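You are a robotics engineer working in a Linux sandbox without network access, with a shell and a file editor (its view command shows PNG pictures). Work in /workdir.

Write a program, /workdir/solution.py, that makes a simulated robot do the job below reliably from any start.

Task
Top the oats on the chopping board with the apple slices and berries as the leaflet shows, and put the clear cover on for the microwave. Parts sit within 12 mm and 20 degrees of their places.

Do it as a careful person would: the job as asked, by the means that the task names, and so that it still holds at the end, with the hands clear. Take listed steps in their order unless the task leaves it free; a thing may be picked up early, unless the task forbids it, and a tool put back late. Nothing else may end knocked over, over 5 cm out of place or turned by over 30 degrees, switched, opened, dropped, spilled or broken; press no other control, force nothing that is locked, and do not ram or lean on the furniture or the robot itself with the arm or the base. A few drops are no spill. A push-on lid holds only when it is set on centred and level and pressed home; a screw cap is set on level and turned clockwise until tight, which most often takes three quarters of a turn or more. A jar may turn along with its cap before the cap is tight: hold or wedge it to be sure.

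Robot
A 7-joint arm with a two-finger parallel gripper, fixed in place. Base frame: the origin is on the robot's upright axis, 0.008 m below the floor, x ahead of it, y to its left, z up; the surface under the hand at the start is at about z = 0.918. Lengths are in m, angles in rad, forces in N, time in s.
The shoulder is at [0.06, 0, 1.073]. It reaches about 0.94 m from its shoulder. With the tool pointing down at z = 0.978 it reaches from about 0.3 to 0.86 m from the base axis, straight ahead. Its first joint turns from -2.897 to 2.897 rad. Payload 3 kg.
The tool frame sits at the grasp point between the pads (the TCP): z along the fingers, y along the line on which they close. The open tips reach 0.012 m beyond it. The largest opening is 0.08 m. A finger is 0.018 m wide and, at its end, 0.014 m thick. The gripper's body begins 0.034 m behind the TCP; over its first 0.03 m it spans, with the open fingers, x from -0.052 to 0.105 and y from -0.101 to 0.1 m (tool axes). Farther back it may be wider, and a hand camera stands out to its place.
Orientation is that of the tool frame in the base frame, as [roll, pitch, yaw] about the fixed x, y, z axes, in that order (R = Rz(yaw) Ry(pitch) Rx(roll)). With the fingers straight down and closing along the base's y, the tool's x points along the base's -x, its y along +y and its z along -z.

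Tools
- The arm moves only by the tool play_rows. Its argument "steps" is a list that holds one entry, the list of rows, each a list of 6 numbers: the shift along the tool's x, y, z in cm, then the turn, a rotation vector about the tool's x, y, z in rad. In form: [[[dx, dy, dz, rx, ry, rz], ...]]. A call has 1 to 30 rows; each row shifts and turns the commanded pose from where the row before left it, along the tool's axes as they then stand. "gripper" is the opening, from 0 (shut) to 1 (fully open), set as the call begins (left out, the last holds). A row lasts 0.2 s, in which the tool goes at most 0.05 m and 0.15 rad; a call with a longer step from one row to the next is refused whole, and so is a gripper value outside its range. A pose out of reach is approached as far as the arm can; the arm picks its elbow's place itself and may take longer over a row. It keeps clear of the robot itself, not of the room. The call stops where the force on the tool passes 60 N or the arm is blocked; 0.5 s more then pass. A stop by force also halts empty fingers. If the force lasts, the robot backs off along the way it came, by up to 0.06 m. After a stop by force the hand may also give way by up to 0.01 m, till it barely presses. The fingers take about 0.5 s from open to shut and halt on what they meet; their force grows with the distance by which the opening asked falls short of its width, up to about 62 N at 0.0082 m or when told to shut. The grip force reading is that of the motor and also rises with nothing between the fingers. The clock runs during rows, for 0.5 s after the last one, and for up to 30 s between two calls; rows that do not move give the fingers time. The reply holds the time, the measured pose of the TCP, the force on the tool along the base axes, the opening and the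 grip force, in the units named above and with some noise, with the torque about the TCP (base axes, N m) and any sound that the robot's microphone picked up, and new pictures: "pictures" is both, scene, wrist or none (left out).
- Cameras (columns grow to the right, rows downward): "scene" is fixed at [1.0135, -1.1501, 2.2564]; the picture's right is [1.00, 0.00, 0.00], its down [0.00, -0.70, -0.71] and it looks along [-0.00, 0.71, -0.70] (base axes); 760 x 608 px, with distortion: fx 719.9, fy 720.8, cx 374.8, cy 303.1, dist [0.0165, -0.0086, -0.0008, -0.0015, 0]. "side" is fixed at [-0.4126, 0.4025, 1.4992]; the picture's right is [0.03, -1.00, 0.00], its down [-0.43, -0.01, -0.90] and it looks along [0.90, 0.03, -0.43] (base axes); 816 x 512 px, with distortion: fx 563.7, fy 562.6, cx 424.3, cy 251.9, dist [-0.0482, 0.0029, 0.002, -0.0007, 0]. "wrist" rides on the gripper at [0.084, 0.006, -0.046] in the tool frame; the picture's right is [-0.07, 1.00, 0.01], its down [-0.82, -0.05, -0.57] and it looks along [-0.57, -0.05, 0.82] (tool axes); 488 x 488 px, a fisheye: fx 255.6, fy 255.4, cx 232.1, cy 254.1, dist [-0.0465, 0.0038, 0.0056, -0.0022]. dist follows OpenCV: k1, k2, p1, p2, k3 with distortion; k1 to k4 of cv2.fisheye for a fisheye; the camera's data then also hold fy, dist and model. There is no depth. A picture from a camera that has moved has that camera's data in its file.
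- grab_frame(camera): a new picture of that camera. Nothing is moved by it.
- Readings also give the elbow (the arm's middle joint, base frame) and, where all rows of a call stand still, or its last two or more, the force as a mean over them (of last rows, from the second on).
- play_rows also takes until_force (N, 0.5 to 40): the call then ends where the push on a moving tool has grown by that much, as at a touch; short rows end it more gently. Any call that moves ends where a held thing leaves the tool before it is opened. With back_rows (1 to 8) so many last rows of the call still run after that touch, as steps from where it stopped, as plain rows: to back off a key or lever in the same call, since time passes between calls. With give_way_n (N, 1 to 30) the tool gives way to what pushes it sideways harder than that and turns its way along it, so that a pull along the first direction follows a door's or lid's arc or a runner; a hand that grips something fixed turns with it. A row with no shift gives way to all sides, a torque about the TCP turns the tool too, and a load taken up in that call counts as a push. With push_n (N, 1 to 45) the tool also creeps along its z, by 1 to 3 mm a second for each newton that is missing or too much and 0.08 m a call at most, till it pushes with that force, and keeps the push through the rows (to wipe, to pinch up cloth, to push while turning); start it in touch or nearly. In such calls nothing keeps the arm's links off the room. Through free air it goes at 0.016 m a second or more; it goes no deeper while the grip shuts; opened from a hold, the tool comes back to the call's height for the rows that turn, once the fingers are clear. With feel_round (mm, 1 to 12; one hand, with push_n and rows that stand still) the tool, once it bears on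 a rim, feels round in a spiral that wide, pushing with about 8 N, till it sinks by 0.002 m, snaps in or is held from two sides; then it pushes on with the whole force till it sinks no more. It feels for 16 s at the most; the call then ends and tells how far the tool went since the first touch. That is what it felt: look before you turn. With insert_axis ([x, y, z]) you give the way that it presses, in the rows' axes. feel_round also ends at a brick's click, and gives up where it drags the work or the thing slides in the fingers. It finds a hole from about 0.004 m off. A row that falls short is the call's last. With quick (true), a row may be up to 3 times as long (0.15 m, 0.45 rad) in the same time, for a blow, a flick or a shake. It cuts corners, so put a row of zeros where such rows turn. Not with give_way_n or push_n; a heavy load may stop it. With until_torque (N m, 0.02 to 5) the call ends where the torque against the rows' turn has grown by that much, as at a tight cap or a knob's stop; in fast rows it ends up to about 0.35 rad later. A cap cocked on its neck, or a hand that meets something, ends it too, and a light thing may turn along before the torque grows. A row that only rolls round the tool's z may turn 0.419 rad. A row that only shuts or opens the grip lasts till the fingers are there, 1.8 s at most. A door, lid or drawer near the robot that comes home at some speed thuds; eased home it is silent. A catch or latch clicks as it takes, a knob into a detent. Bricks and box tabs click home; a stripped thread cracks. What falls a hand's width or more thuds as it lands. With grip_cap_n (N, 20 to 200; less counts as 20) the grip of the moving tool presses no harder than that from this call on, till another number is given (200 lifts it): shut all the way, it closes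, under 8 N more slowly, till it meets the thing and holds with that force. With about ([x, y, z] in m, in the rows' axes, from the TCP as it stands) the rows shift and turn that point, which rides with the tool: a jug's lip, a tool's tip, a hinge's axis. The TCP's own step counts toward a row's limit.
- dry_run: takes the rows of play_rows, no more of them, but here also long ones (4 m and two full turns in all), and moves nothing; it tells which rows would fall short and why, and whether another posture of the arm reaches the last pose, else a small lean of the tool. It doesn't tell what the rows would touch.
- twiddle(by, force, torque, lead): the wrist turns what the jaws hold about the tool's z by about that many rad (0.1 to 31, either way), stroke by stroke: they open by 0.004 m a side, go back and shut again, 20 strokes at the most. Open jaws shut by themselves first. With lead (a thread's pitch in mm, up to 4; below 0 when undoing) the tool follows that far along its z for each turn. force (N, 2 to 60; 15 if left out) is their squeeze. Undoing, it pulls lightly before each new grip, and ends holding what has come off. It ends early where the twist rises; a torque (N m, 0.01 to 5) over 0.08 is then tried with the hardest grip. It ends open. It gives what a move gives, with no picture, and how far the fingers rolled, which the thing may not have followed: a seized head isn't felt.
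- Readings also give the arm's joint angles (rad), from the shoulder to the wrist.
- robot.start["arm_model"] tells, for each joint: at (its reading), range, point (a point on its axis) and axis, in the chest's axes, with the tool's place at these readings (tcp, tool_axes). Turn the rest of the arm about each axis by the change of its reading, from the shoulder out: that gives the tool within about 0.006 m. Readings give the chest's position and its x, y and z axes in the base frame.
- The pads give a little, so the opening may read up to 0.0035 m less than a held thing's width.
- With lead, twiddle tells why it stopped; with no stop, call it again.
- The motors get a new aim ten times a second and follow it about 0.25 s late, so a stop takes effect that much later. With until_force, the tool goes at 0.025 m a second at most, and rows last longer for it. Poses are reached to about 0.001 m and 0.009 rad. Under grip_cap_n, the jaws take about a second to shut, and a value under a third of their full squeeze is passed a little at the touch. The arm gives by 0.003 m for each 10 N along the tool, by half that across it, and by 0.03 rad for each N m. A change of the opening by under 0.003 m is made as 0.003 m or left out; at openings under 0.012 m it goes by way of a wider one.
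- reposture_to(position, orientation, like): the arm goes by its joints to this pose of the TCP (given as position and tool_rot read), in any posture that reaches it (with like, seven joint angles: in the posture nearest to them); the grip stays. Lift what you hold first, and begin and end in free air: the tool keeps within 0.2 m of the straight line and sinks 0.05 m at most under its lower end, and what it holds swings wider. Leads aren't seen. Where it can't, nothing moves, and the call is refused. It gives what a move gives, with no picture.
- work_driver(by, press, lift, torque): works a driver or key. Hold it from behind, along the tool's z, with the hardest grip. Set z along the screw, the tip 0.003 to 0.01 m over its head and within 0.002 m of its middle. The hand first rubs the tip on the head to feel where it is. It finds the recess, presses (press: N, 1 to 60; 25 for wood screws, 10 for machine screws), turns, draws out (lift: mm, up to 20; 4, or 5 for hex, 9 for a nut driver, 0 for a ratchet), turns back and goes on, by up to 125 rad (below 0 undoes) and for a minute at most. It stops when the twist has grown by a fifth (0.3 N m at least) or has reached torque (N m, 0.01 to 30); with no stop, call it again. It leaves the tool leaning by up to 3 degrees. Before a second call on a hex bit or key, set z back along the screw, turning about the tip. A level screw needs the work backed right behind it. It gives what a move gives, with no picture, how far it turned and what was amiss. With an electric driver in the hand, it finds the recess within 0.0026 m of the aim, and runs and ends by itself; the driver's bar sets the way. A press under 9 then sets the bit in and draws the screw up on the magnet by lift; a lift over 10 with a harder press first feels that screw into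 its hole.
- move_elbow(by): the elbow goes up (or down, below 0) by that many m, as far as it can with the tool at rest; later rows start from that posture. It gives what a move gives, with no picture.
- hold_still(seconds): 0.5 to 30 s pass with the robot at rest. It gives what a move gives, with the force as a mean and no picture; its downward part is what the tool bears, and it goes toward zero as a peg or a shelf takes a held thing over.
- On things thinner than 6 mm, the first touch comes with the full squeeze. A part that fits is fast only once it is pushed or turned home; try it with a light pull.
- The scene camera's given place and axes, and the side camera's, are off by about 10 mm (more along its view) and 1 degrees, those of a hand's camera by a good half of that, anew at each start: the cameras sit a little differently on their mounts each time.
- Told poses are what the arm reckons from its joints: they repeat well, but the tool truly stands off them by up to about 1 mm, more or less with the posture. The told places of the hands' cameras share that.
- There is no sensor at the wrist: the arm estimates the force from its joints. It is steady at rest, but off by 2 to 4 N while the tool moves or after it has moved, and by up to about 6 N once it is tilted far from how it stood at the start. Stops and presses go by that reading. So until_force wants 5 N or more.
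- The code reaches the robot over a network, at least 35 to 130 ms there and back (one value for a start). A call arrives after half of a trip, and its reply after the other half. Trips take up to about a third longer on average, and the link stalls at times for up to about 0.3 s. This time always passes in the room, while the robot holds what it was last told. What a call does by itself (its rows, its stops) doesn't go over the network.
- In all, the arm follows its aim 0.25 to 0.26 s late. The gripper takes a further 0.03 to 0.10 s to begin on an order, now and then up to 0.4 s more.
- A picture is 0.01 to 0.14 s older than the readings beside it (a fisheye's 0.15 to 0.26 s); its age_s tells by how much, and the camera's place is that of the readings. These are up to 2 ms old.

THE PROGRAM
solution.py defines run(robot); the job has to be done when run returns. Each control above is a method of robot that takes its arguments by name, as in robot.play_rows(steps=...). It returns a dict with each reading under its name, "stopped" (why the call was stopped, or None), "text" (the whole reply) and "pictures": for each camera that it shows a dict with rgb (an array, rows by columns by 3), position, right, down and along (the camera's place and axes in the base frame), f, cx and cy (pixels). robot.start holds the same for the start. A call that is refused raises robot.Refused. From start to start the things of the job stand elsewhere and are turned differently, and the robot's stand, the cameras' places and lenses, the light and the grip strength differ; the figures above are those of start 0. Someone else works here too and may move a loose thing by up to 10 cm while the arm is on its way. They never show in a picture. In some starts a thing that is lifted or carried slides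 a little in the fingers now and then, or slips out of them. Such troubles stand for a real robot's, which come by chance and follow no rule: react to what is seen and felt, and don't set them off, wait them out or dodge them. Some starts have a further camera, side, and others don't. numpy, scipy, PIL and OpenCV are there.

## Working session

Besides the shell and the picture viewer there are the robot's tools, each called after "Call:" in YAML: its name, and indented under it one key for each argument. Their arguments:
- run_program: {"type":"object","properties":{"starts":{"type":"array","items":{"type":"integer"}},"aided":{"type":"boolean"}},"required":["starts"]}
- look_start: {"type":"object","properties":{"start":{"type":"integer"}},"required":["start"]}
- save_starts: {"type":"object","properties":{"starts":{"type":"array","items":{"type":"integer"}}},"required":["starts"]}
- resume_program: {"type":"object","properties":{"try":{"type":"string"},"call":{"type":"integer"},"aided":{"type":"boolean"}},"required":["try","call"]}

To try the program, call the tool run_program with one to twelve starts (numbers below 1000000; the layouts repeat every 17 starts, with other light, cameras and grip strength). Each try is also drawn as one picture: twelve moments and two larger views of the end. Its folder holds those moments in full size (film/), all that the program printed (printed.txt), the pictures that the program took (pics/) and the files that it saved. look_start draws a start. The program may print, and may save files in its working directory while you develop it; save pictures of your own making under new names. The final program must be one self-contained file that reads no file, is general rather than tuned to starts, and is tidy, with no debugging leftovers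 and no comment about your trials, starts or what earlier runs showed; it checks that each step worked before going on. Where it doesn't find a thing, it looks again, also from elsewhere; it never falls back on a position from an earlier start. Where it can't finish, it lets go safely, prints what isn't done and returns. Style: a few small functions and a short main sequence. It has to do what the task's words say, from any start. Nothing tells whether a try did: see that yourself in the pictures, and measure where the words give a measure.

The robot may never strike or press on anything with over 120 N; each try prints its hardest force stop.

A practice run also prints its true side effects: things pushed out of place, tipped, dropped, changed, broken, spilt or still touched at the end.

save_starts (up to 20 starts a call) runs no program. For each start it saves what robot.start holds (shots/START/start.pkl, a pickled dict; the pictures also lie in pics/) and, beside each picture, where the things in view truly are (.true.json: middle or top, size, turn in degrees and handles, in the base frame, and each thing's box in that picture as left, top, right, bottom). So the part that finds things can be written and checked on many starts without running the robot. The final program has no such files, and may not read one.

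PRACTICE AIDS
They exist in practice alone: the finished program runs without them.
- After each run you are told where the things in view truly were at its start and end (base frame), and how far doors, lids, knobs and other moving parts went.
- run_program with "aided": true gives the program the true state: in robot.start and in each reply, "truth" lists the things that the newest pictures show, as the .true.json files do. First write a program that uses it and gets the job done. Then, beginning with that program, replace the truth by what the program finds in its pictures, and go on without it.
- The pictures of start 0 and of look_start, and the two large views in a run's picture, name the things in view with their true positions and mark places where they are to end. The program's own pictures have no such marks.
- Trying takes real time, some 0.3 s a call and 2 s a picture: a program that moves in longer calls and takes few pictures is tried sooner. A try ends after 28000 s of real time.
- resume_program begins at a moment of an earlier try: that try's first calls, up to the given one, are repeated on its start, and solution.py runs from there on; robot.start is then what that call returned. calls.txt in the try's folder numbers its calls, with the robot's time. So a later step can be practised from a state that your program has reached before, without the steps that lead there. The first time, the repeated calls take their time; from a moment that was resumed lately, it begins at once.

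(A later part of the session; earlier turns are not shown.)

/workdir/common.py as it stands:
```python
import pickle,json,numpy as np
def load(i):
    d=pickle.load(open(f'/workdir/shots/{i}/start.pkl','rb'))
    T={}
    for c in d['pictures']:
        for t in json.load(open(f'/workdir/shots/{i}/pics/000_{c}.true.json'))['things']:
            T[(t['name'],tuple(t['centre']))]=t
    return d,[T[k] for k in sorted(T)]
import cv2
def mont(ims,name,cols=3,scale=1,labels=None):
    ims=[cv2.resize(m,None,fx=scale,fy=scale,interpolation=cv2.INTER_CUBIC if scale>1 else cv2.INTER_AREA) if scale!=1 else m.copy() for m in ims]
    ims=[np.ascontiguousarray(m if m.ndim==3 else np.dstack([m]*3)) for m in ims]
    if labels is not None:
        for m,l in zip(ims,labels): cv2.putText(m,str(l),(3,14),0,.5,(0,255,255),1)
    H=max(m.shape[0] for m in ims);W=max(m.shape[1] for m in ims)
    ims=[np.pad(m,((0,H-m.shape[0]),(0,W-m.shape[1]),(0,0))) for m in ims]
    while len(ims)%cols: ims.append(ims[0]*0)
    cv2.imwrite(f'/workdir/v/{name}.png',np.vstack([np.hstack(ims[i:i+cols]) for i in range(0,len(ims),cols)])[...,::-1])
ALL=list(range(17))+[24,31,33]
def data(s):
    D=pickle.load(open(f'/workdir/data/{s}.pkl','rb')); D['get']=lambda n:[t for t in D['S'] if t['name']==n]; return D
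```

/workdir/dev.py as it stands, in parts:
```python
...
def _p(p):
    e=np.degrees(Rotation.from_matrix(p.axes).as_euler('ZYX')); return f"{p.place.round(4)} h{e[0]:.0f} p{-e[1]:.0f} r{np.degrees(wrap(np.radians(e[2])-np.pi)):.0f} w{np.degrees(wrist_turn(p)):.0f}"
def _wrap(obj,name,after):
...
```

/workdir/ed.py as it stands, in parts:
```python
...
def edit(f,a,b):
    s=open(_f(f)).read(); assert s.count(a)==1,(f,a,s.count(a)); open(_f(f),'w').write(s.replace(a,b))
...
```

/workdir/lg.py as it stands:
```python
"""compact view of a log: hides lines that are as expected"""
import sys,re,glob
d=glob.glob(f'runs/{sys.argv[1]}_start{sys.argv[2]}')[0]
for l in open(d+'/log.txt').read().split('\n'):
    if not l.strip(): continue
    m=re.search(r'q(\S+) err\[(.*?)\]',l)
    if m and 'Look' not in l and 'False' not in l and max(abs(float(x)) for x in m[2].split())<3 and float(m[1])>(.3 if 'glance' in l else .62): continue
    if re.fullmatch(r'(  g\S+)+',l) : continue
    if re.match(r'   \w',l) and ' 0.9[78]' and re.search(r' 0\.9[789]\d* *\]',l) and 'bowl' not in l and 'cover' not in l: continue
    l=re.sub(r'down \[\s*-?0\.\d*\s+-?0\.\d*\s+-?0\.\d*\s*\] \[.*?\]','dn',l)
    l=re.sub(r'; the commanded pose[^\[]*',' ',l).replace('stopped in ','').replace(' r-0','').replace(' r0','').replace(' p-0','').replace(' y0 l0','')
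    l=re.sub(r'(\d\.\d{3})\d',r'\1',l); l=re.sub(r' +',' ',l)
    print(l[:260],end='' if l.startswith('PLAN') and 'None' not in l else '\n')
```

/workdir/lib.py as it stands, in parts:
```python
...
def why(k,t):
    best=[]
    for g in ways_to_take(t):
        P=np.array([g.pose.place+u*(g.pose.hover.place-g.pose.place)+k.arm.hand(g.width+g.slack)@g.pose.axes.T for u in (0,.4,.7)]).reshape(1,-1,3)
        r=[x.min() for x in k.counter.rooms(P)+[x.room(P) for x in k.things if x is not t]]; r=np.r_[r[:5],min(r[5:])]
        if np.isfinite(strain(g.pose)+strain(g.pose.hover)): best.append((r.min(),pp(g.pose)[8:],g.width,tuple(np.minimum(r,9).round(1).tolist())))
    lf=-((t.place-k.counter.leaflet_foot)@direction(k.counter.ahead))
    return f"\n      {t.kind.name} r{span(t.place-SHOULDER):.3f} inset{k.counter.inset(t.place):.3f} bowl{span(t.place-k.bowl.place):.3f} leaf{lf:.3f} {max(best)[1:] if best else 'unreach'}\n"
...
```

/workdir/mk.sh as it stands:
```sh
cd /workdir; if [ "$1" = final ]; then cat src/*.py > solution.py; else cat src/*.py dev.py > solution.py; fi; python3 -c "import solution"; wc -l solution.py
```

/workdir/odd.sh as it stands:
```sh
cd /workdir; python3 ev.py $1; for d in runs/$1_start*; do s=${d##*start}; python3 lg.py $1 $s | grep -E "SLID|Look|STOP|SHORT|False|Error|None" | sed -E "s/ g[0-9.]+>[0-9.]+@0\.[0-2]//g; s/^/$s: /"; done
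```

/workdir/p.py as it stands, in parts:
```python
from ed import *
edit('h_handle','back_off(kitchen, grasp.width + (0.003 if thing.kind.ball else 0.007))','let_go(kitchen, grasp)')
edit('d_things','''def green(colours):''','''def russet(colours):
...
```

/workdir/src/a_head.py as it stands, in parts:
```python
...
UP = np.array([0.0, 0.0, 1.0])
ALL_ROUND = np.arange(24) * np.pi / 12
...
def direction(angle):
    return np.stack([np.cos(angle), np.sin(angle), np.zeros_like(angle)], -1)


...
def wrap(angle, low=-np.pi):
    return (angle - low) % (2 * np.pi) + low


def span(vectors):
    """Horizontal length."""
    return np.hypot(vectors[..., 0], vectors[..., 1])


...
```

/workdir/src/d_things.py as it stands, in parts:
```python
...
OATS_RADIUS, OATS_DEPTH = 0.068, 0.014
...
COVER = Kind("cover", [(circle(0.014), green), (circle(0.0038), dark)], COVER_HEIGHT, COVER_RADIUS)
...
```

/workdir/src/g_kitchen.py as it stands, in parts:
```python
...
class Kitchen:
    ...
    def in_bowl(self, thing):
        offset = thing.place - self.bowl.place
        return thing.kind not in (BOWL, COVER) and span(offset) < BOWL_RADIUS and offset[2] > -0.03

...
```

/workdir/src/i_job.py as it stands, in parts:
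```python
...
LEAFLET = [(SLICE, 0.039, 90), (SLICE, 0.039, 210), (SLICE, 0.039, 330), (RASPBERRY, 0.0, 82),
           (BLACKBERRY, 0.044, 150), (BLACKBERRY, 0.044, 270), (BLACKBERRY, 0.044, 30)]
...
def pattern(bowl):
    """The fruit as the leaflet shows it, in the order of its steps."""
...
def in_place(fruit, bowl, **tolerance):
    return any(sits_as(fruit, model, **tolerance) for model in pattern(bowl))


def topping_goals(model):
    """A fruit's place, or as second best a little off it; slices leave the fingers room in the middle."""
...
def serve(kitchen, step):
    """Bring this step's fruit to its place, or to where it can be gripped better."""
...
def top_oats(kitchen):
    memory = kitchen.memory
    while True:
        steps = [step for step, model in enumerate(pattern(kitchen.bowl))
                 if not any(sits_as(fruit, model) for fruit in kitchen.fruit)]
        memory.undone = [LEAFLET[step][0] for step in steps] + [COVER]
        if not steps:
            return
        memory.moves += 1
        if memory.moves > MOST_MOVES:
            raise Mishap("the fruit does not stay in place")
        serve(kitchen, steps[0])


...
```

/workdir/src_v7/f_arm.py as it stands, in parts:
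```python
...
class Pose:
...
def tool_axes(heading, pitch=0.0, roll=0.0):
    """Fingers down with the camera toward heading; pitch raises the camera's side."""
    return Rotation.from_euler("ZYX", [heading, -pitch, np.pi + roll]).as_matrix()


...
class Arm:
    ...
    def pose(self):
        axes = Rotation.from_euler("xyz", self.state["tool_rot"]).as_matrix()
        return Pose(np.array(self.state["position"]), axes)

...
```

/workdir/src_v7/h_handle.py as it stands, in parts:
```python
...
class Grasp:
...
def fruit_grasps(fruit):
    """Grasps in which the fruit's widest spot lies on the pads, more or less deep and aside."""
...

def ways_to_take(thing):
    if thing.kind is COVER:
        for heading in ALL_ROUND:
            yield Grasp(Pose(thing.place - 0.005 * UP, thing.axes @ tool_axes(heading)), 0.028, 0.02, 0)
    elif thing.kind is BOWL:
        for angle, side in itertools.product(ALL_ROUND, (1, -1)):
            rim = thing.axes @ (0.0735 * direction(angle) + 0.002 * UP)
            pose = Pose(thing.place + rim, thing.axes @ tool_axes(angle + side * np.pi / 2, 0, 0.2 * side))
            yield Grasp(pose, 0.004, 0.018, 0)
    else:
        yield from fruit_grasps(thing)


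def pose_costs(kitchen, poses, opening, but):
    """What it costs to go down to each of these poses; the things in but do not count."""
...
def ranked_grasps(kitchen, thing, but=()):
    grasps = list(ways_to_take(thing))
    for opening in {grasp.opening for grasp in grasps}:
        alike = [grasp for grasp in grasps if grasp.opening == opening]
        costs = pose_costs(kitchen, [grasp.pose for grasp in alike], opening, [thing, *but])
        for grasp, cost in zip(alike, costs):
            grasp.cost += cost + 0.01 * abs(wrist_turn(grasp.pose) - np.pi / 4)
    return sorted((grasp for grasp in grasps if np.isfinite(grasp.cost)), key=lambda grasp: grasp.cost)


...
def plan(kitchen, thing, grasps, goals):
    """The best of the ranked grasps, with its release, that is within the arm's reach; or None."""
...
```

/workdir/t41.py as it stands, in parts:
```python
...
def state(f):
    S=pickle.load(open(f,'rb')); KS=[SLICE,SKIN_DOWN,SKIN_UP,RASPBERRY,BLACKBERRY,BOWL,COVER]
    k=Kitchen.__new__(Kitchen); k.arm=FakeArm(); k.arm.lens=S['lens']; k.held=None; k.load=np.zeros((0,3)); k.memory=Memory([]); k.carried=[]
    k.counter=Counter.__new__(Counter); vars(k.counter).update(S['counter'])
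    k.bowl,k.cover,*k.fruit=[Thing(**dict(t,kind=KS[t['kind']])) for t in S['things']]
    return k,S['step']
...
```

Call:
resume_program:
  try: "051_start3101"
  call: 500
  aided: true

```text
start 3101: the program ran to its end; ended at 1098 s after 114 calls; force stops 0; side effects: bk apple0 was dropped, not set down; picture: runs/054_start3101/film.png
truly, at the start (base frame, m): oat bowl middle [0.548, 0.357, 0.954], turned -33.0 degrees; apple slice middle [0.688, 0.333, 0.928], turned -17.0 degrees; blackberry middle [0.697, 0.148, 0.917], turned -123.0 degrees; apple slice middle [0.818, 0.299, 0.914], turned -42.0 degrees; blackberry middle [0.799, 0.248, 0.917], turned -121.0 degrees; apple slice middle [0.658, 0.411, 0.928], turned 126.0 degrees; blackberry middle [0.611, 0.232, 0.931], turned 142.0 degrees; raspberry middle [0.622, 0.269, 0.93], turned 117.0 degrees; microwave cover middle [0.431, 0.503, 0.953], turned -20.0 degrees; chopping board middle [0.546, 0.382, 0.913], turned -46.0 degrees; apple middle [0.277, 0.552, 0.939], turned -161.0 degrees
truly, at the end (base frame, m): oat bowl middle [0.548, 0.357, 0.954], turned -33.0 degrees; apple slice middle [0.571, 0.393, 0.981], turned 57.0 degrees; blackberry middle [0.542, 0.302, 0.984], turned -154.0 degrees; apple slice middle [0.504, 0.36, 0.981], turned 176.0 degrees; blackberry middle [0.799, 0.248, 0.917], turned -121.0 degrees; apple slice middle [0.567, 0.32, 0.981], turned -61.0 degrees; blackberry middle [0.527, 0.397, 0.984], turned 152.0 degrees; raspberry middle [0.547, 0.356, 0.983], turned -73.0 degrees; microwave cover middle [0.431, 0.503, 0.953], turned -20.0 degrees; chopping board middle [0.546, 0.382, 0.913], turned -46.0 degrees; leaflet middle [0.616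, 0.683, 1.031], turned -41.0 degrees; apple middle [0.277, 0.552, 0.939], turned -161.0 degrees; spoon middle [0.815, 0.445, 0.914], turned -97.0 degrees; quarter-cup measure middle [0.939, 0.274, 0.917], turned -9.0 degrees; small plastic cup middle [0.887, 0.196, 0.924], turned -157.0 degrees
truly, parts that move: kitchen scale tare button slides from 0 (shut) to 2 (open) mm: -0 at the start, -0 to -0 on the way, -0 at the end
```

```bash
cd /workdir && grep -hE "TEST|SKIP|Error|Trace" runs/05[34]_start310*/log.txt | cut -c1-200
```

```text
SKIP raspberry 0.0
SKIP raspberry 0.002
SKIP raspberry 0.003
SKIP raspberry 0.004
SKIP raspberry 0.005
TEST blackberry r 43 tip 0.0 short 0.8 w 22.0 open 0.0205 2.0 after 0.0205 1.7 moved [ 0.  0. 11.] 0 0 err [0.  0.6 0.7]
TEST blackberry r 43 tip 0.002 short 1.1 w 21.6 open 0.0207 1.3 after 0.0207 1.1 moved [ 1.  0. 10.] 0 1 err [ 0.  -0.4  0.7]
TEST blackberry r 43 tip 0.003 short 0.6 w 21.2 open 0.0202 2.5 after 0.0202 2.9 moved [ 0.  0. 12.] 0 1 err [-1.  -0.4  0.7]
TEST blackberry r 43 tip 0.004 short 0.8 w 20.5 open 0.0175 0.9 after 0.0173 0.1 moved [0. 0. 0.] 0 0 err [ 0.  -0.4  0.7]
TEST blackberry r 43 tip 0.005 short 0.5 w 19.6 open 0.0167 1.2 after 0.0166 0.1 moved [0. 0. 0.] 0 0 err [ 0.  -0.4  0.7]
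SKIP blackberry 0.0
SKIP blackberry 0.002
SKIP blackberry 0.003
TEST blackberry r 57 tip 0.004 short 0.8 w 20.5 open 0.0189 0.9 after 0.0187 0.2 moved [0. 0. 0.] 129 129 err [ 0.6 -0.1  1.7]
TEST blackberry r 57 tip 0.005 short 0.9 w 19.6 open 0.0175 1.3 after 0.0171 0.0 moved [0. 0. 0.] 129 129 err [ 0.6 -0.1  1.7]
SKIP blackberry 0.0
SKIP blackberry 0.002
SKIP blackberry 0.003
SKIP blackberry 0.004
SKIP blackberry 0.005
SKIP raspberry 0.0
SKIP raspberry 0.002
SKIP raspberry 0.003
SKIP raspberry 0.004
SKIP raspberry 0.005
SKIP blackberry 0.0
SKIP blackberry 0.002
SKIP blackberry 0.003
SKIP blackberry 0.004
SKIP blackberry 0.005
TEST blackberry r 43 tip 0.0 short 0.3 w 22.0 open 0.0208 1.7 after 0.0208 0.9 moved [ 0.  1. 12.] 0 0 err [ 0.5  1.2 -0.3]
TEST blackberry r 43 tip 0.002 short 0.9 w 21.6 open 0.0202 2.3 after 0.0203 2.7 moved [ 1.  0. 13.] 0 1 err [ 0.5  0.2 -0.3]
TEST blackberry r 43 tip 0.003 short 0.8 w 21.2 open 0.0205 1.4 after 0.0206 0.9 moved [-1.  0. 13.] 0 0 err [ 0.5  0.2 -0.3]
TEST blackberry r 43 tip 0.004 short 0.8 w 20.5 open 0.0198 1.4 after 0.0197 1.2 moved [ 0. -1. 11.] 0 12 err [ 0.5  0.2 -0.3]
TEST blackberry r 43 tip 0.005 short 0.6 w 19.6 open 0.0158 1.8 after 0.0154 0.0 moved [2. 1. 0.] 0 0 err [ 2.5  0.2 -0.3]
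```

```bash
cd /workdir && export OMP_NUM_THREADS=1 OPENBLAS_NUM_THREADS=1; cp -r src src_v8; cat ed.py; cat > p13.py <<'EOF'
from ed import *
edit('h_handle', '''def ways_to_take(thing):
    if thing.kind is COVER:''', '''def fingertip_grasps(berry):
    """For a berry hemmed in on the oats: the hand rolls, so that one tip stays over the rim or a slice."""
    rolls, depths, asides = (-0.35, -0.25, 0, 0.25, 0.35), (0.0105, 0.012, 0.0135), (0, -0.005, 0.005)
    for heading, roll, depth, aside in itertools.product(ALL_ROUND, rolls, depths, asides):
        axes, cost = tool_axes(heading, 0, roll), 300 * (depth - 0.008) + 80 * abs(aside)
        yield Grasp(Pose(berry.place - axes @ [aside, 0, depth], axes), 2 * berry.kind.radius, 0.006, cost)


def ways_to_take(kitchen, thing):
    if thing.kind is COVER:''')
edit('h_handle', '''        yield from fruit_grasps(thing)
''', '''        yield from fruit_grasps(thing)
        if thing.kind.ball and kitchen.in_bowl(thing):
            yield from fingertip_grasps(thing)
''')
edit('h_handle', 'grasps = list(ways_to_take(thing))', 'grasps = list(ways_to_take(kitchen, thing))')
edit('i_job', '''        serve(kitchen, steps[0])
''', '''        astray = [fruit.kind.name for fruit in kitchen.fruit
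                  if kitchen.in_bowl(fruit) and not in_place(fruit, kitchen.bowl)]
        serve(kitchen, next((step for step in steps if LEAFLET[step][0].name in astray), steps[0]))
''')
EOF
python3 p13.py; sed -i 's/ways_to_take(t)/ways_to_take(k,t)/' lib.py
cat > t59.py <<'EOF'
"""where in the full bowl can a stray blackberry be taken and put in place?"""
from t41 import *
def pq(p):
    e=np.degrees(Rotation.from_matrix(p.axes).as_euler('ZYX')); return f"h{e[0]:.0f} p{-e[1]:.0f} r{np.degrees(wrap(np.radians(e[2])-np.pi)):.0f}"
for f,step in (('runs/053_start3104/k1.pkl',6),('runs/054_start3101/k1.pkl',5)):
    k,_=state(f); b=[x for x in k.fruit if k.in_bowl(x) and not in_place(x,k.bowl)][0]
    def go():
        p=plan(k,b,ranked_grasps(k,b),topping_goals(pattern(k.bowl)[step]))
        return p and f"c{p[0].cost:.1f} {pq(p[0].pose)} in{((b.place-p[0].pose.place)@p[0].pose.axes*1000).round(1)} -> {pq(p[1])}"
    t=time.time(); print(f,span(b.place-k.bowl.place),go(),time.time()-t)
    if step==6:
      for r in (.0585,.05,.04):
        for a in (30,20,10,3,-3,-9):
            if r*np.sin(np.radians(a+30))<.02: continue
            b.place=k.bowl.place+r*direction(k.bowl.yaw+np.radians(a))+(.011-OATS_DEPTH)*UP; print(r,a,go())
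EOF
python3 t59.py
```

```text
def _f(f): return f if '.' in f else f'/workdir/src/{f}.py'
def edit(f,a,b):
    s=open(_f(f)).read(); assert s.count(a)==1,(f,a,s.count(a)); open(_f(f),'w').write(s.replace(a,b))
def between(f,a,b,new):
    s=open(_f(f)).read(); i=s.index(a); j=s.index(b,i) if b else len(s); open(_f(f),'w').write(s[:i]+new+s[j:])
runs/053_start3104/k1.pkl 0.05687904530301065 c2.1 h-15 p-0 r-20 in[ 5. -0. 12.] -> h4 p-0 r-20 2.1074249744415283
0.0585 30 c2.1 h-180 p-0 r20 in[-5.  0. 12.] -> h-176 p-0 r20
0.0585 20 c2.2 h-15 p-0 r-20 in[ 5.  0. 12.] -> h4 p-0 r-20
0.0585 10 c2.2 h-120 p-0 r20 in[-0.  -0.  13.5] -> h-176 p-0 r20
0.0585 3 c2.1 h-30 p-0 r-20 in[ 5.  0. 12.] -> h4 p-0 r-20
0.0585 -3 c2.2 h-165 p0 r20 in[-0.  -0.  13.5] -> h-176 p-0 r20
0.0585 -9 c2.2 h-180 p-0 r20 in[-0.  -0.  13.5] -> h-176 p-0 r20
0.05 30 c0.6 h-15 p-0 r0 in[ 3.5 -0.   4. ] -> h-11 p-0 r0
0.05 20 c0.7 h-15 p-0 r0 in[ 3.5 -0.   4. ] -> h-11 p-0 r0
0.05 10 c1.6 h-15 p-0 r-20 in[-0.  0. 12.] -> h4 p-0 r-20
0.05 3 c1.7 h-165 p0 r20 in[-0. -0. 12.] -> h-176 p-0 r20
0.05 -3 c1.7 h-180 p-0 r20 in[-0.  0. 12.] -> h-176 p-0 r20
0.04 30 c0.0 h180 p-0 r0 in[ 0. -0.  4.] -> h169 p-0 r0
0.04 20 c0.3 h180 p-0 r0 in[ 0. -0.  4.] -> h169 p-0 r0
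0.04 10 c0.6 h180 p-0 r0 in[ 0. -0.  4.] -> h169 p-0 r0
0.04 3 c1.6 h-165 p-0 r14 in[-0.   0.  10.5] -> h-176 p-0 r14
runs/054_start3101/k1.pkl 0.05593240507999002 c2.2 h-135 p-0 r20 in[-0.   0.  13.5] -> h-138 p-0 r20 2.0006115436553955
```

```bash
cd /workdir; grep -c fingertip_grasps src/h_handle.py; sh mk.sh
```

```text
2
1607 solution.py
```

Call:
resume_program:
  try: "051_start3104"
  call: 590
  aided: true

```text
start 3104: the program ran to its end; ended at 1261 s after 102 calls; force stops 0; side effects: none; picture: runs/055_start3104/film.png
truly, at the start (base frame, m): oat bowl middle [0.585, 0.38, 0.965], turned -41.0 degrees; apple slice middle [0.613, 0.218, 0.939], turned -55.0 degrees; blackberry middle [0.646, 0.132, 0.929], turned 126.0 degrees; apple slice middle [0.706, 0.325, 0.939], turned 129.0 degrees; blackberry middle [0.669, 0.498, 0.929], turned -95.0 degrees; apple slice middle [0.782, 0.334, 0.939], turned 144.0 degrees; blackberry middle [0.854, 0.284, 0.929], turned -75.0 degrees; raspberry middle [0.657, 0.217, 0.942], turned -164.0 degrees; microwave cover middle [0.46, 0.521, 0.964], turned 53.0 degrees; chopping board middle [0.585, 0.394, 0.925], turned -49.0 degrees
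truly, at the end (base frame, m): oat bowl middle [0.528, 0.384, 0.965], turned -41.0 degrees; apple slice middle [0.541, 0.343, 0.992], turned -72.0 degrees; blackberry middle [0.516, 0.424, 0.996], turned 174.0 degrees; apple slice middle [0.55, 0.419, 0.992], turned 43.0 degrees; blackberry middle [0.57, 0.375, 0.995], turned -103.0 degrees; apple slice middle [0.489, 0.391, 0.992], turned 169.0 degrees; blackberry middle [0.5, 0.351, 0.996], turned 155.0 degrees; raspberry middle [0.531, 0.387, 0.995], turned 177.0 degrees; microwave cover middle [0.529, 0.384, 1.023], turned 39.0 degrees; apple middle [0.33, 0.604, 0.951], turned -158.0 degrees; chopping board middle [0.585, 0.394, 0.925], turned -49.0 degrees; leaflet middle [0.687, 0.674, 1.051], turned -49.0 degrees; pot holder middle [0.24, 0.761, 0.921], its own corners [[0.098, 0.781, 0.922], [0.203, 0.625, 0.921], [0.375, 0.741, 0.921], [0.27, 0.897, 0.922]], 100% lying open
truly, parts that move: kitchen scale tare button slides from 0 (shut) to 2 (open) mm: -0 at the start, -0 to -0 on the way, -0 at the end
The oats are topped and covered.
```

Call:
resume_program:
  try: "051_start3101"
  call: 500
  aided: true

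```text
start 3101: the program ran to its end; ended at 1179 s after 138 calls; force stops 0; side effects: bk apple0 was dropped, not set down; picture: runs/056_start3101/film.png
truly, at the start (base frame, m): oat bowl middle [0.548, 0.357, 0.954], turned -33.0 degrees; apple slice middle [0.688, 0.333, 0.928], turned -17.0 degrees; blackberry middle [0.697, 0.148, 0.917], turned -123.0 degrees; apple slice middle [0.818, 0.299, 0.914], turned -42.0 degrees; blackberry middle [0.799, 0.248, 0.917], turned -121.0 degrees; apple slice middle [0.658, 0.411, 0.928], turned 126.0 degrees; blackberry middle [0.611, 0.232, 0.931], turned 142.0 degrees; raspberry middle [0.622, 0.269, 0.93], turned 117.0 degrees; microwave cover middle [0.431, 0.503, 0.953], turned -20.0 degrees; chopping board middle [0.546, 0.382, 0.913], turned -46.0 degrees; apple middle [0.277, 0.552, 0.939], turned -161.0 degrees
truly, at the end (base frame, m): oat bowl middle [0.548, 0.357, 0.954], turned -33.0 degrees; apple slice middle [0.571, 0.393, 0.981], turned 57.0 degrees; blackberry middle [0.524, 0.321, 0.984], turned -157.0 degrees; apple slice middle [0.504, 0.36, 0.981], turned 176.0 degrees; blackberry middle [0.591, 0.354, 0.984], turned -124.0 degrees; apple slice middle [0.567, 0.32, 0.981], turned -61.0 degrees; blackberry middle [0.527, 0.395, 0.984], turned 140.0 degrees; raspberry middle [0.547, 0.356, 0.983], turned -73.0 degrees; microwave cover middle [0.546, 0.355, 1.011], turned -52.0 degrees; chopping board middle [0.546, 0.382, 0.913], turned -46.0 degrees; apple middle [0.277, 0.552, 0.939], turned -161.0 degrees; leaflet middle [0.616, 0.683, 1.031], turned -41.0 degrees; spoon middle [0.815, 0.445, 0.914], turned -97.0 degrees
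truly, parts that move: kitchen scale tare button slides from 0 (shut) to 2 (open) mm: -0 at the start, -0 to -0 on the way, -0 at the end
The oats are topped and covered.
```

```bash
cd /workdir && python3 lg.py 055 3104 | cut -c1-330; python3 lg.py 056 3101 | cut -c1-330; sh odd.sh 055; sh odd.sh 056
```

```text
SURVEY 39 0.918 41 
 bowl [0.528 0.384 0.999] y319 l0 q0.64 
 cover [0.46 0.520 0.998] q0.81 
PLAN 40 t 1177.3 blackberry [0.577 0.366 1.008] h-15 r-20 w130 wd0.022 sl0.006 c2.06 -> [0.566 0.379 1.009] h4 r-20 w147 dn g25.5>24.8@0.1 g22.4>22.1@0.8 B dn B g25.0>25.0@0.1
PLAN 74 t 1225.0 cover [0.459 0.521 0.993] h-75 w52 wd0.028 sl0.02 c0.00 -> [0.528 0.384 1.054] h-86 w55 dn g0.0>24.8@18.6 B dn g27.2>27.7@0.0 g35.0>34.7@0.1
 m31 apple [0.541 0.343 0.993] y286 l0 q0.58 err[0.5 0.6 1.8] tilt0
 m31 apple [0.489 0.392 0.993] y168 l0 q0.53 err[0. 1.2 1.8] tilt0
 m31 apple [0.551 0.419 0.993] y401 l0 q0.40 err[1. 0.6 1.8] tilt0
 m31 black [0.516 0.423 0.996] q0.59 err[-0. -0.7 0.8] tilt0The oats are topped and covered.
SURVEY 35 0.905 49 
 bowl [0.546 0.357 0.986] y327 l0 q0.75 
 cover [0.430 0.502 0.985] q0.78 
 black [0.799 0.249 0.916] q0.78
PLAN 36 t 1026.0 blackberry [0.538 0.304 0.996] h-135 r20 w13 wd0.022 sl0.006 c2.19 -> [0.519 0.323 0.997] h-138 r20 w7 dn g25.1>24.5@0.1 g22.1>21.8@0.8 B dn B g25.0>24.6@0.1
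PLAN 74 t 1091.8 blackberry [0.799 0.249 0.920] h180 p-9 w-19 wd0.022 sl0.013 c0.09 -> [0.590 0.354 0.988] h177 p-9 w-37 dn g28.0>27.7@0.1 g25.3>24.6@0.0 g22.2>21.9@0.8 B dn B g25.0>25.0@0.1
PLAN 110 t 1141.0 cover [0.43 0.503 0.980] h-75 w51 wd0.028 sl0.02 c0.00 -> [0.547 0.356 1.041] h-107 w37 dn g0.0>25.0@18.2 B dn g27.4>27.0@0.1 g35.0>35.0@0.0
 m40 apple [0.503 0.360 0.980] y176 l0 q0.56 err[-0.5 0.8 -0.6] tilt0
 m40 black [0.524 0.321 0.983] q0.56 err[ 0.3 0.1 -0.6] tilt0The oats are topped and covered.
start3104 OK  a7/-6d a1 a4 r4 b3 b1 b1/t129 m1 | pinch  | bc stops 0 unreach 0
start3101 OK  a4 a5 a3 r2 b2 b1 b1 m3 | pinch  | bbc stops 0 unreach 0
```

```bash
cd /workdir; python3 lg.py 051 3105 | grep -vE "^ (bowl|cover|raspb|black)" | cut -c1-200 | head -90
```

```text
SURVEY 34 0.917 46 
 apple [0.757 0.440 0.939] y138 l0 q0.96 
 apple [0.631 0.541 0.939] y-4 l0 q0.95 
 apple [0.429 0.417 0.939] y332 l0 q0.93 
PLAN 41 t 110.1 apple slice [0.757 0.443 0.948] h-134 p-17 w14 wd0.046 sl0.013 c0.34 -> [0.751 0.329 0.949] h-135 p-17 w19 dn g0.0>44.6@17.4
DROP apple slice [0.741 0.393 1.031]
 g58.0>57.6@0.1 g53.0>52.6@0.0 g0.0>0.0@38.0 g53.0>53.4@0.1Looking again: drop.
SURVEY 95 0.917 46 
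 apple [0.631 0.541 0.939] y-5 l0 q0.95 
 apple [0.429 0.418 0.939] y332 l0 q0.94 
 apple [0.739 0.386 0.939] y136 l0 q0.92 
PLAN 106 t 261.2 apple slice [0.739 0.387 0.946] h-44 w107 wd0.018 sl0.013 c0.26 -> [0.578 0.472 1.000] h-124 w14 dn g0.0>17.9@18.9
DROP apple slice [0.695 0.410 1.046]
 g30.0>29.8@0.2 g25.0>24.9@0.0 g0.0>0.0@24.9 g25.0>25.1@0.1Looking again: drop.
SURVEY 160 0.917 46 
 apple [0.631 0.540 0.939] y-5 l0 q0.95 
 apple [0.429 0.418 0.939] y333 l0 q0.93 
 apple(skinup) [0.645 0.410 0.940] y75 l0 q0.87 
PLAN 161 t 363.6 bowl [0.482 0.443 1.000] h-94 r11 w40 wd0.004 sl0.018 c0.00 -> [0.472 0.463 1.000] h-94 r11 w38 g22.0>22.0@0.1 B dn g0.0>4.0@48.8 g22.0>21.9@0.2
PLAN 188 t 438.4 apple slice [0.425 0.412 0.949] h-120 p-26 w12 wd0.046 sl0.013 c0.37 -> [0.75 0.321 0.950] h-90 p-26 w65 dn g0.0>44.6@17.3 dn g53.0>52.6@0.1 g0.0>0.0@38.2 g53.0>52.8@0.1
PLAN 224 t 496.8 apple slice [0.749 0.328 0.946] h-180 w-25 wd0.018 sl0.013 c0.08 -> [0.566 0.491 1.000] h-124 w12 dn g0.0>17.9@18.6
DROP apple slice [0.704 0.368 1.044]
 g30.0>29.8@0.1 g25.0>24.9@0.1 g0.0>0.0@25.2 g25.0>25.1@0.0Looking again: drop.
SURVEY 279 0.917 46 
 apple [0.631 0.541 0.939] y-4 l0 q0.95 
 apple [0.693 0.377 0.939] y19 l0 q0.81 
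 apple(skinup) [0.644 0.409 0.940] y75 l0 q0.84 
PLAN 280 t 599.3 bowl [0.470 0.463 1.000] h-94 r11 w38 wd0.004 sl0.018 c0.00 -> [0.445 0.438 1.000] h-94 r11 w37 g22.0>22.0@0.0 B dn g0.0>4.0@49.4 g22.0>21.9@0.1
PLAN 317 t 684.0 apple slice [0.692 0.378 0.946] h-162 w-13 wd0.018 sl0.013 c0.07 -> [0.540 0.468 1.000] h-124 w12 dn g0.0>17.9@19.1
DROP apple slice [0.642 0.408 1.050]
 g30.0>29.8@0.0 g25.0>24.9@0.1 g0.0>0.0@25.0 g25.0>25.1@0.0Looking again: drop.
SURVEY 373 0.917 46 
 apple [0.630 0.540 0.939] y-5 l0 q0.93 
 apple(skinup) [0.284 0.619 0.926] y2 l0 q0.49 
 apple(skinup) [0.253 0.631 0.926] y128 l0 q0.49 
PLAN 380 t 820.2 apple slice [0.629 0.533 0.952] h-96 w41 wd0.046 sl0.013 c1.42 -> [0.744 0.323 0.953] h-135 w20 down [ 0.1 -0.1 -1. ] [0.6, 0.9, -0.3] g0.0>44.5@17.9 dn g53.0>52.4@0.0 g0.0>0.0@37.6 g
PLAN 412 t 868.5 apple slice [0.749 0.328 0.946] h135 w-71 wd0.018 sl0.013 c0.09 -> [0.540 0.468 1.000] h-124 w12 dn g0.0>17.9@18.3 B dn B g25.0>24.9@0.0 g0.0>0.0@9.1 g25.0>25.1@0.1
 m138 apple(skinup) [0.252 0.630 0.939] y105 l22 q0.47 err[-287.6 162.9 -53.4] tilt0Looking again: the apple slice is not where it was seen.
SURVEY 488 0.918 46 
 apple [0.449 0.806 0.926] y310 l0 q0.39 
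 apple [0.580 0.675 0.926] y150 l0 q0.39 
 m158 apple [0.445 0.811 0.928 ] y120 l12 q0.33 err[-94.2 343.3 -65. ] tilt0Looking again: the apple slice is not where it was seen.
SURVEY 537 0.916 46 
 apple(skinup) [0.272 0.620 0.925] y10 l0 q0.49 
 apple [0.236 0.621 0.916] y343 l30 q0.44 
 m178 apple(skinup) [0.286 0.610 0.928] y18 l16 q0.44 err[-253.2 142.7 -64.4] tilt0Looking again: the apple slice is not where it was seen.
SURVEY 585 0.917 46 
 apple [0.541 0.713 0.925] y483 l0 q0.43 
 apple(skinup) [0.27 0.689 0.926] y45 l0 q0.43 
 m198 apple [0.536 0.726 0.933] y110 l46 q0.52 err[ -3.4 258. -59.3] tilt0Looking again: the apple slice is not where it was seen.
SURVEY 636 0.918 46 
 apple(skinup) [0.298 0.622 0.927] y47 l0 q0.51 
 apple(skinup) [0.269 0.689 0.927] y40 l0 q0.46 
 m218 apple(skinup) [0.289 0.612 0.933] y20 l26 q0.57 err[-250.7 144.9 -59.5] tilt0Looking again: the apple slice is not where it was seen.
SURVEY 683 0.917 46 
 apple [0.234 0.621 0.923] y346 l36 q0.43 
 apple(skinup) [0.269 0.689 0.926] y36 l0 q0.44 
 m238 apple(skinup) [0.254 0.622 0.937 ] y127 l20 q0.55 err[-285.5 154.2 -56. ] tilt0Looking again: the apple slice is not where it was seen.
SURVEY 730 0.918 46 
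 apple(skin) [0.921 0.308 0.926] y11 l0 q0.47 
 apple(skinup) [0.267 0.688 0.927] y34 l0 q0.40 
 m258 apple(skin) [0.917 0.310 0.937 ] y188 l0 q0.59 err[272.8 -99.8 -4. ] tilt90Looking again: the apple slice is not where it was seen.
SURVEY 779 0.917 46 
 apple(skinup) [0.269 0.687 0.926] y44 l0 q0.43 
 apple(skinup) [0.274 0.619 0.926] y4 l0 q0.56 
 m278 apple(skinup) [0.277 0.666 0.940] y11 l0 q0.47 err[-262.8 198.1 -52.4] tilt0Looking again: the apple slice is not where it was seen.
SURVEY 826 0.916 46 
 apple(skinup) [0.272 0.619 0.925] y11 l0 q0.54 
 apple [0.793 0.509 0.924] y68 l0 q0.34 
 m298 apple(skinup) [0.288 0.609 0.945] y27 l20 q0.50 err[-251.1 141.6 -47.8] tilt0Looking again: the apple slice is not where it was seen.
SURVEY 871 0.918 46 
 apple(skinup) [0.297 0.685 0.927] y123 l0 q0.44 
 apple [0.813 0.489 0.929] y67 l42 q0.40 
 m318 apple(skinup) [0.282 0.661 0.927] y1 l0 q0.51 err[-257.5 193.9 -65.9] tilt0Looking again: the apple slice is not where it was seen.
SURVEY 921 0.917 46 
 apple [0.628 0.399 0.943] y233 l41 q0.42 
 apple [0.274 0.648 0.925] y65 l0 q0.36 
PLAN 929 t 2039.8 apple slice [0.640 0.404 0.969] h-151 p9 w-6 wd0.018 sl0.013 c0.59 -> [0.475 0.436 1.006] h-4 p9 w130 dn g0.0>18.8@17.3 B STOP 942 row 1: the force on the tool changed by as much as 
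 down [0.2 0.3 1.9] [0.9, -2.2, 0.3] B g25.0>24.5@0.0 g0.0>0.0@37.4 g25.0>25.1@0.1
 m347 apple(skinup) [0.253 0.653 0.932] y43 l30 q0.43 err[-223.1 216.9 -60.5] tilt0Looking again: the apple slice is not where it was seen.
SURVEY 1007 0.917 46 
 apple(skinup) [0.645 0.41 0.940] y75 l0 q0.85 
PLAN 1017 t 2205.9 apple slice [0.648 0.409 0.946] h-15 p-17 w130 wd0.046 sl0.013 c1.21 -> [0.501 0.209 0.934] h180 p49 w-25 dn g0.0>44.3@17.7 dn g53.0>53.4@0.0 g0.0>0.0@37.5 g53.0>53.0@0.0
PLAN 1055 t 2262.4 apple slice [0.500 0.21 0.932] h-88 w66 wd0.018 sl0.013 c0.00 -> [0.534 0.396 1.000] h-64 w76 dn g0.0>17.9@19.0 B dn B g25.0>24.9@0.0 g0.0>0.0@37.7 g25.0>25.1@0.1
PLAN 1092 t 2313.2 raspberry [0.706 0.273 0.946] h-120 w37 wd0.021 sl0.013 c0.22 -> [0.521 0.439 1.000] h-132 w4 dn g27.0>27.0@0.1 g24.6>23.9@0.0 g21.5>21.1@0.2 g26.1>26.0@0.1 g23.6>23.0@0.1 g20.6>20.
PLAN 1133 t 2379.3 blackberry [0.588 0.282 0.946] h-105 w47 wd0.022 sl0.013 c0.00 -> [0.497 0.473 1.000] h-64 w69 dn g28.0>27.6@0.0 g25.2>24.5@0.1 g22.1>21.7@0.7 g26.7>26.8@0.1 g24.4>23.8@0.1 g21.4>21
PLAN 1168 t 2431.6 blackberry [0.708 0.399 0.946] h-105 w43 wd0.022 sl0.013 c0.05 -> [0.492 0.397 1.000] h-124 w13 dn g28.0>28.1@0.1 g25.7>25.1@0.0 g22.7>22.0@0.0 g27.0>27.2@0.0 g24.8>24.1@0.1 g21.7>2
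PLAN 1209 t 2486.5 blackberry [0.483 0.323 0.934] h-120 p-26 w23 wd0.022 sl0.013 c0.39 -> [0.564 0.430 1.002] h-4 p-26 w135 dn g28.0>28.3@0.0 g25.9>25.5@0.2 g23.1>22.6@0.6 g27.6>27.6@0.1 g25.2>24.5@0.
PLAN 1252 t 2541.4 cover [0.444 0.581 0.992] h-75 w48 wd0.028 sl0.02 c0.00 -> [0.517 0.434 1.053] h-79 w57 dn g0.0>24.9@18.1 B dn g27.3>26.8@0.1 g35.0>34.8@0.2
 m424 apple [0.476 0.437 0.992] y174 l0 q0.50 err[ 0.5 0.1 -0.3] tilt0
```

```bash
cd /workdir && awk 'length>110' src/*.py; sh mk.sh final; cp solution.py final_v3.py.txt; grep -nE "truth|open\(|pickle" solution.py
```

```text
1546 solution.py
```

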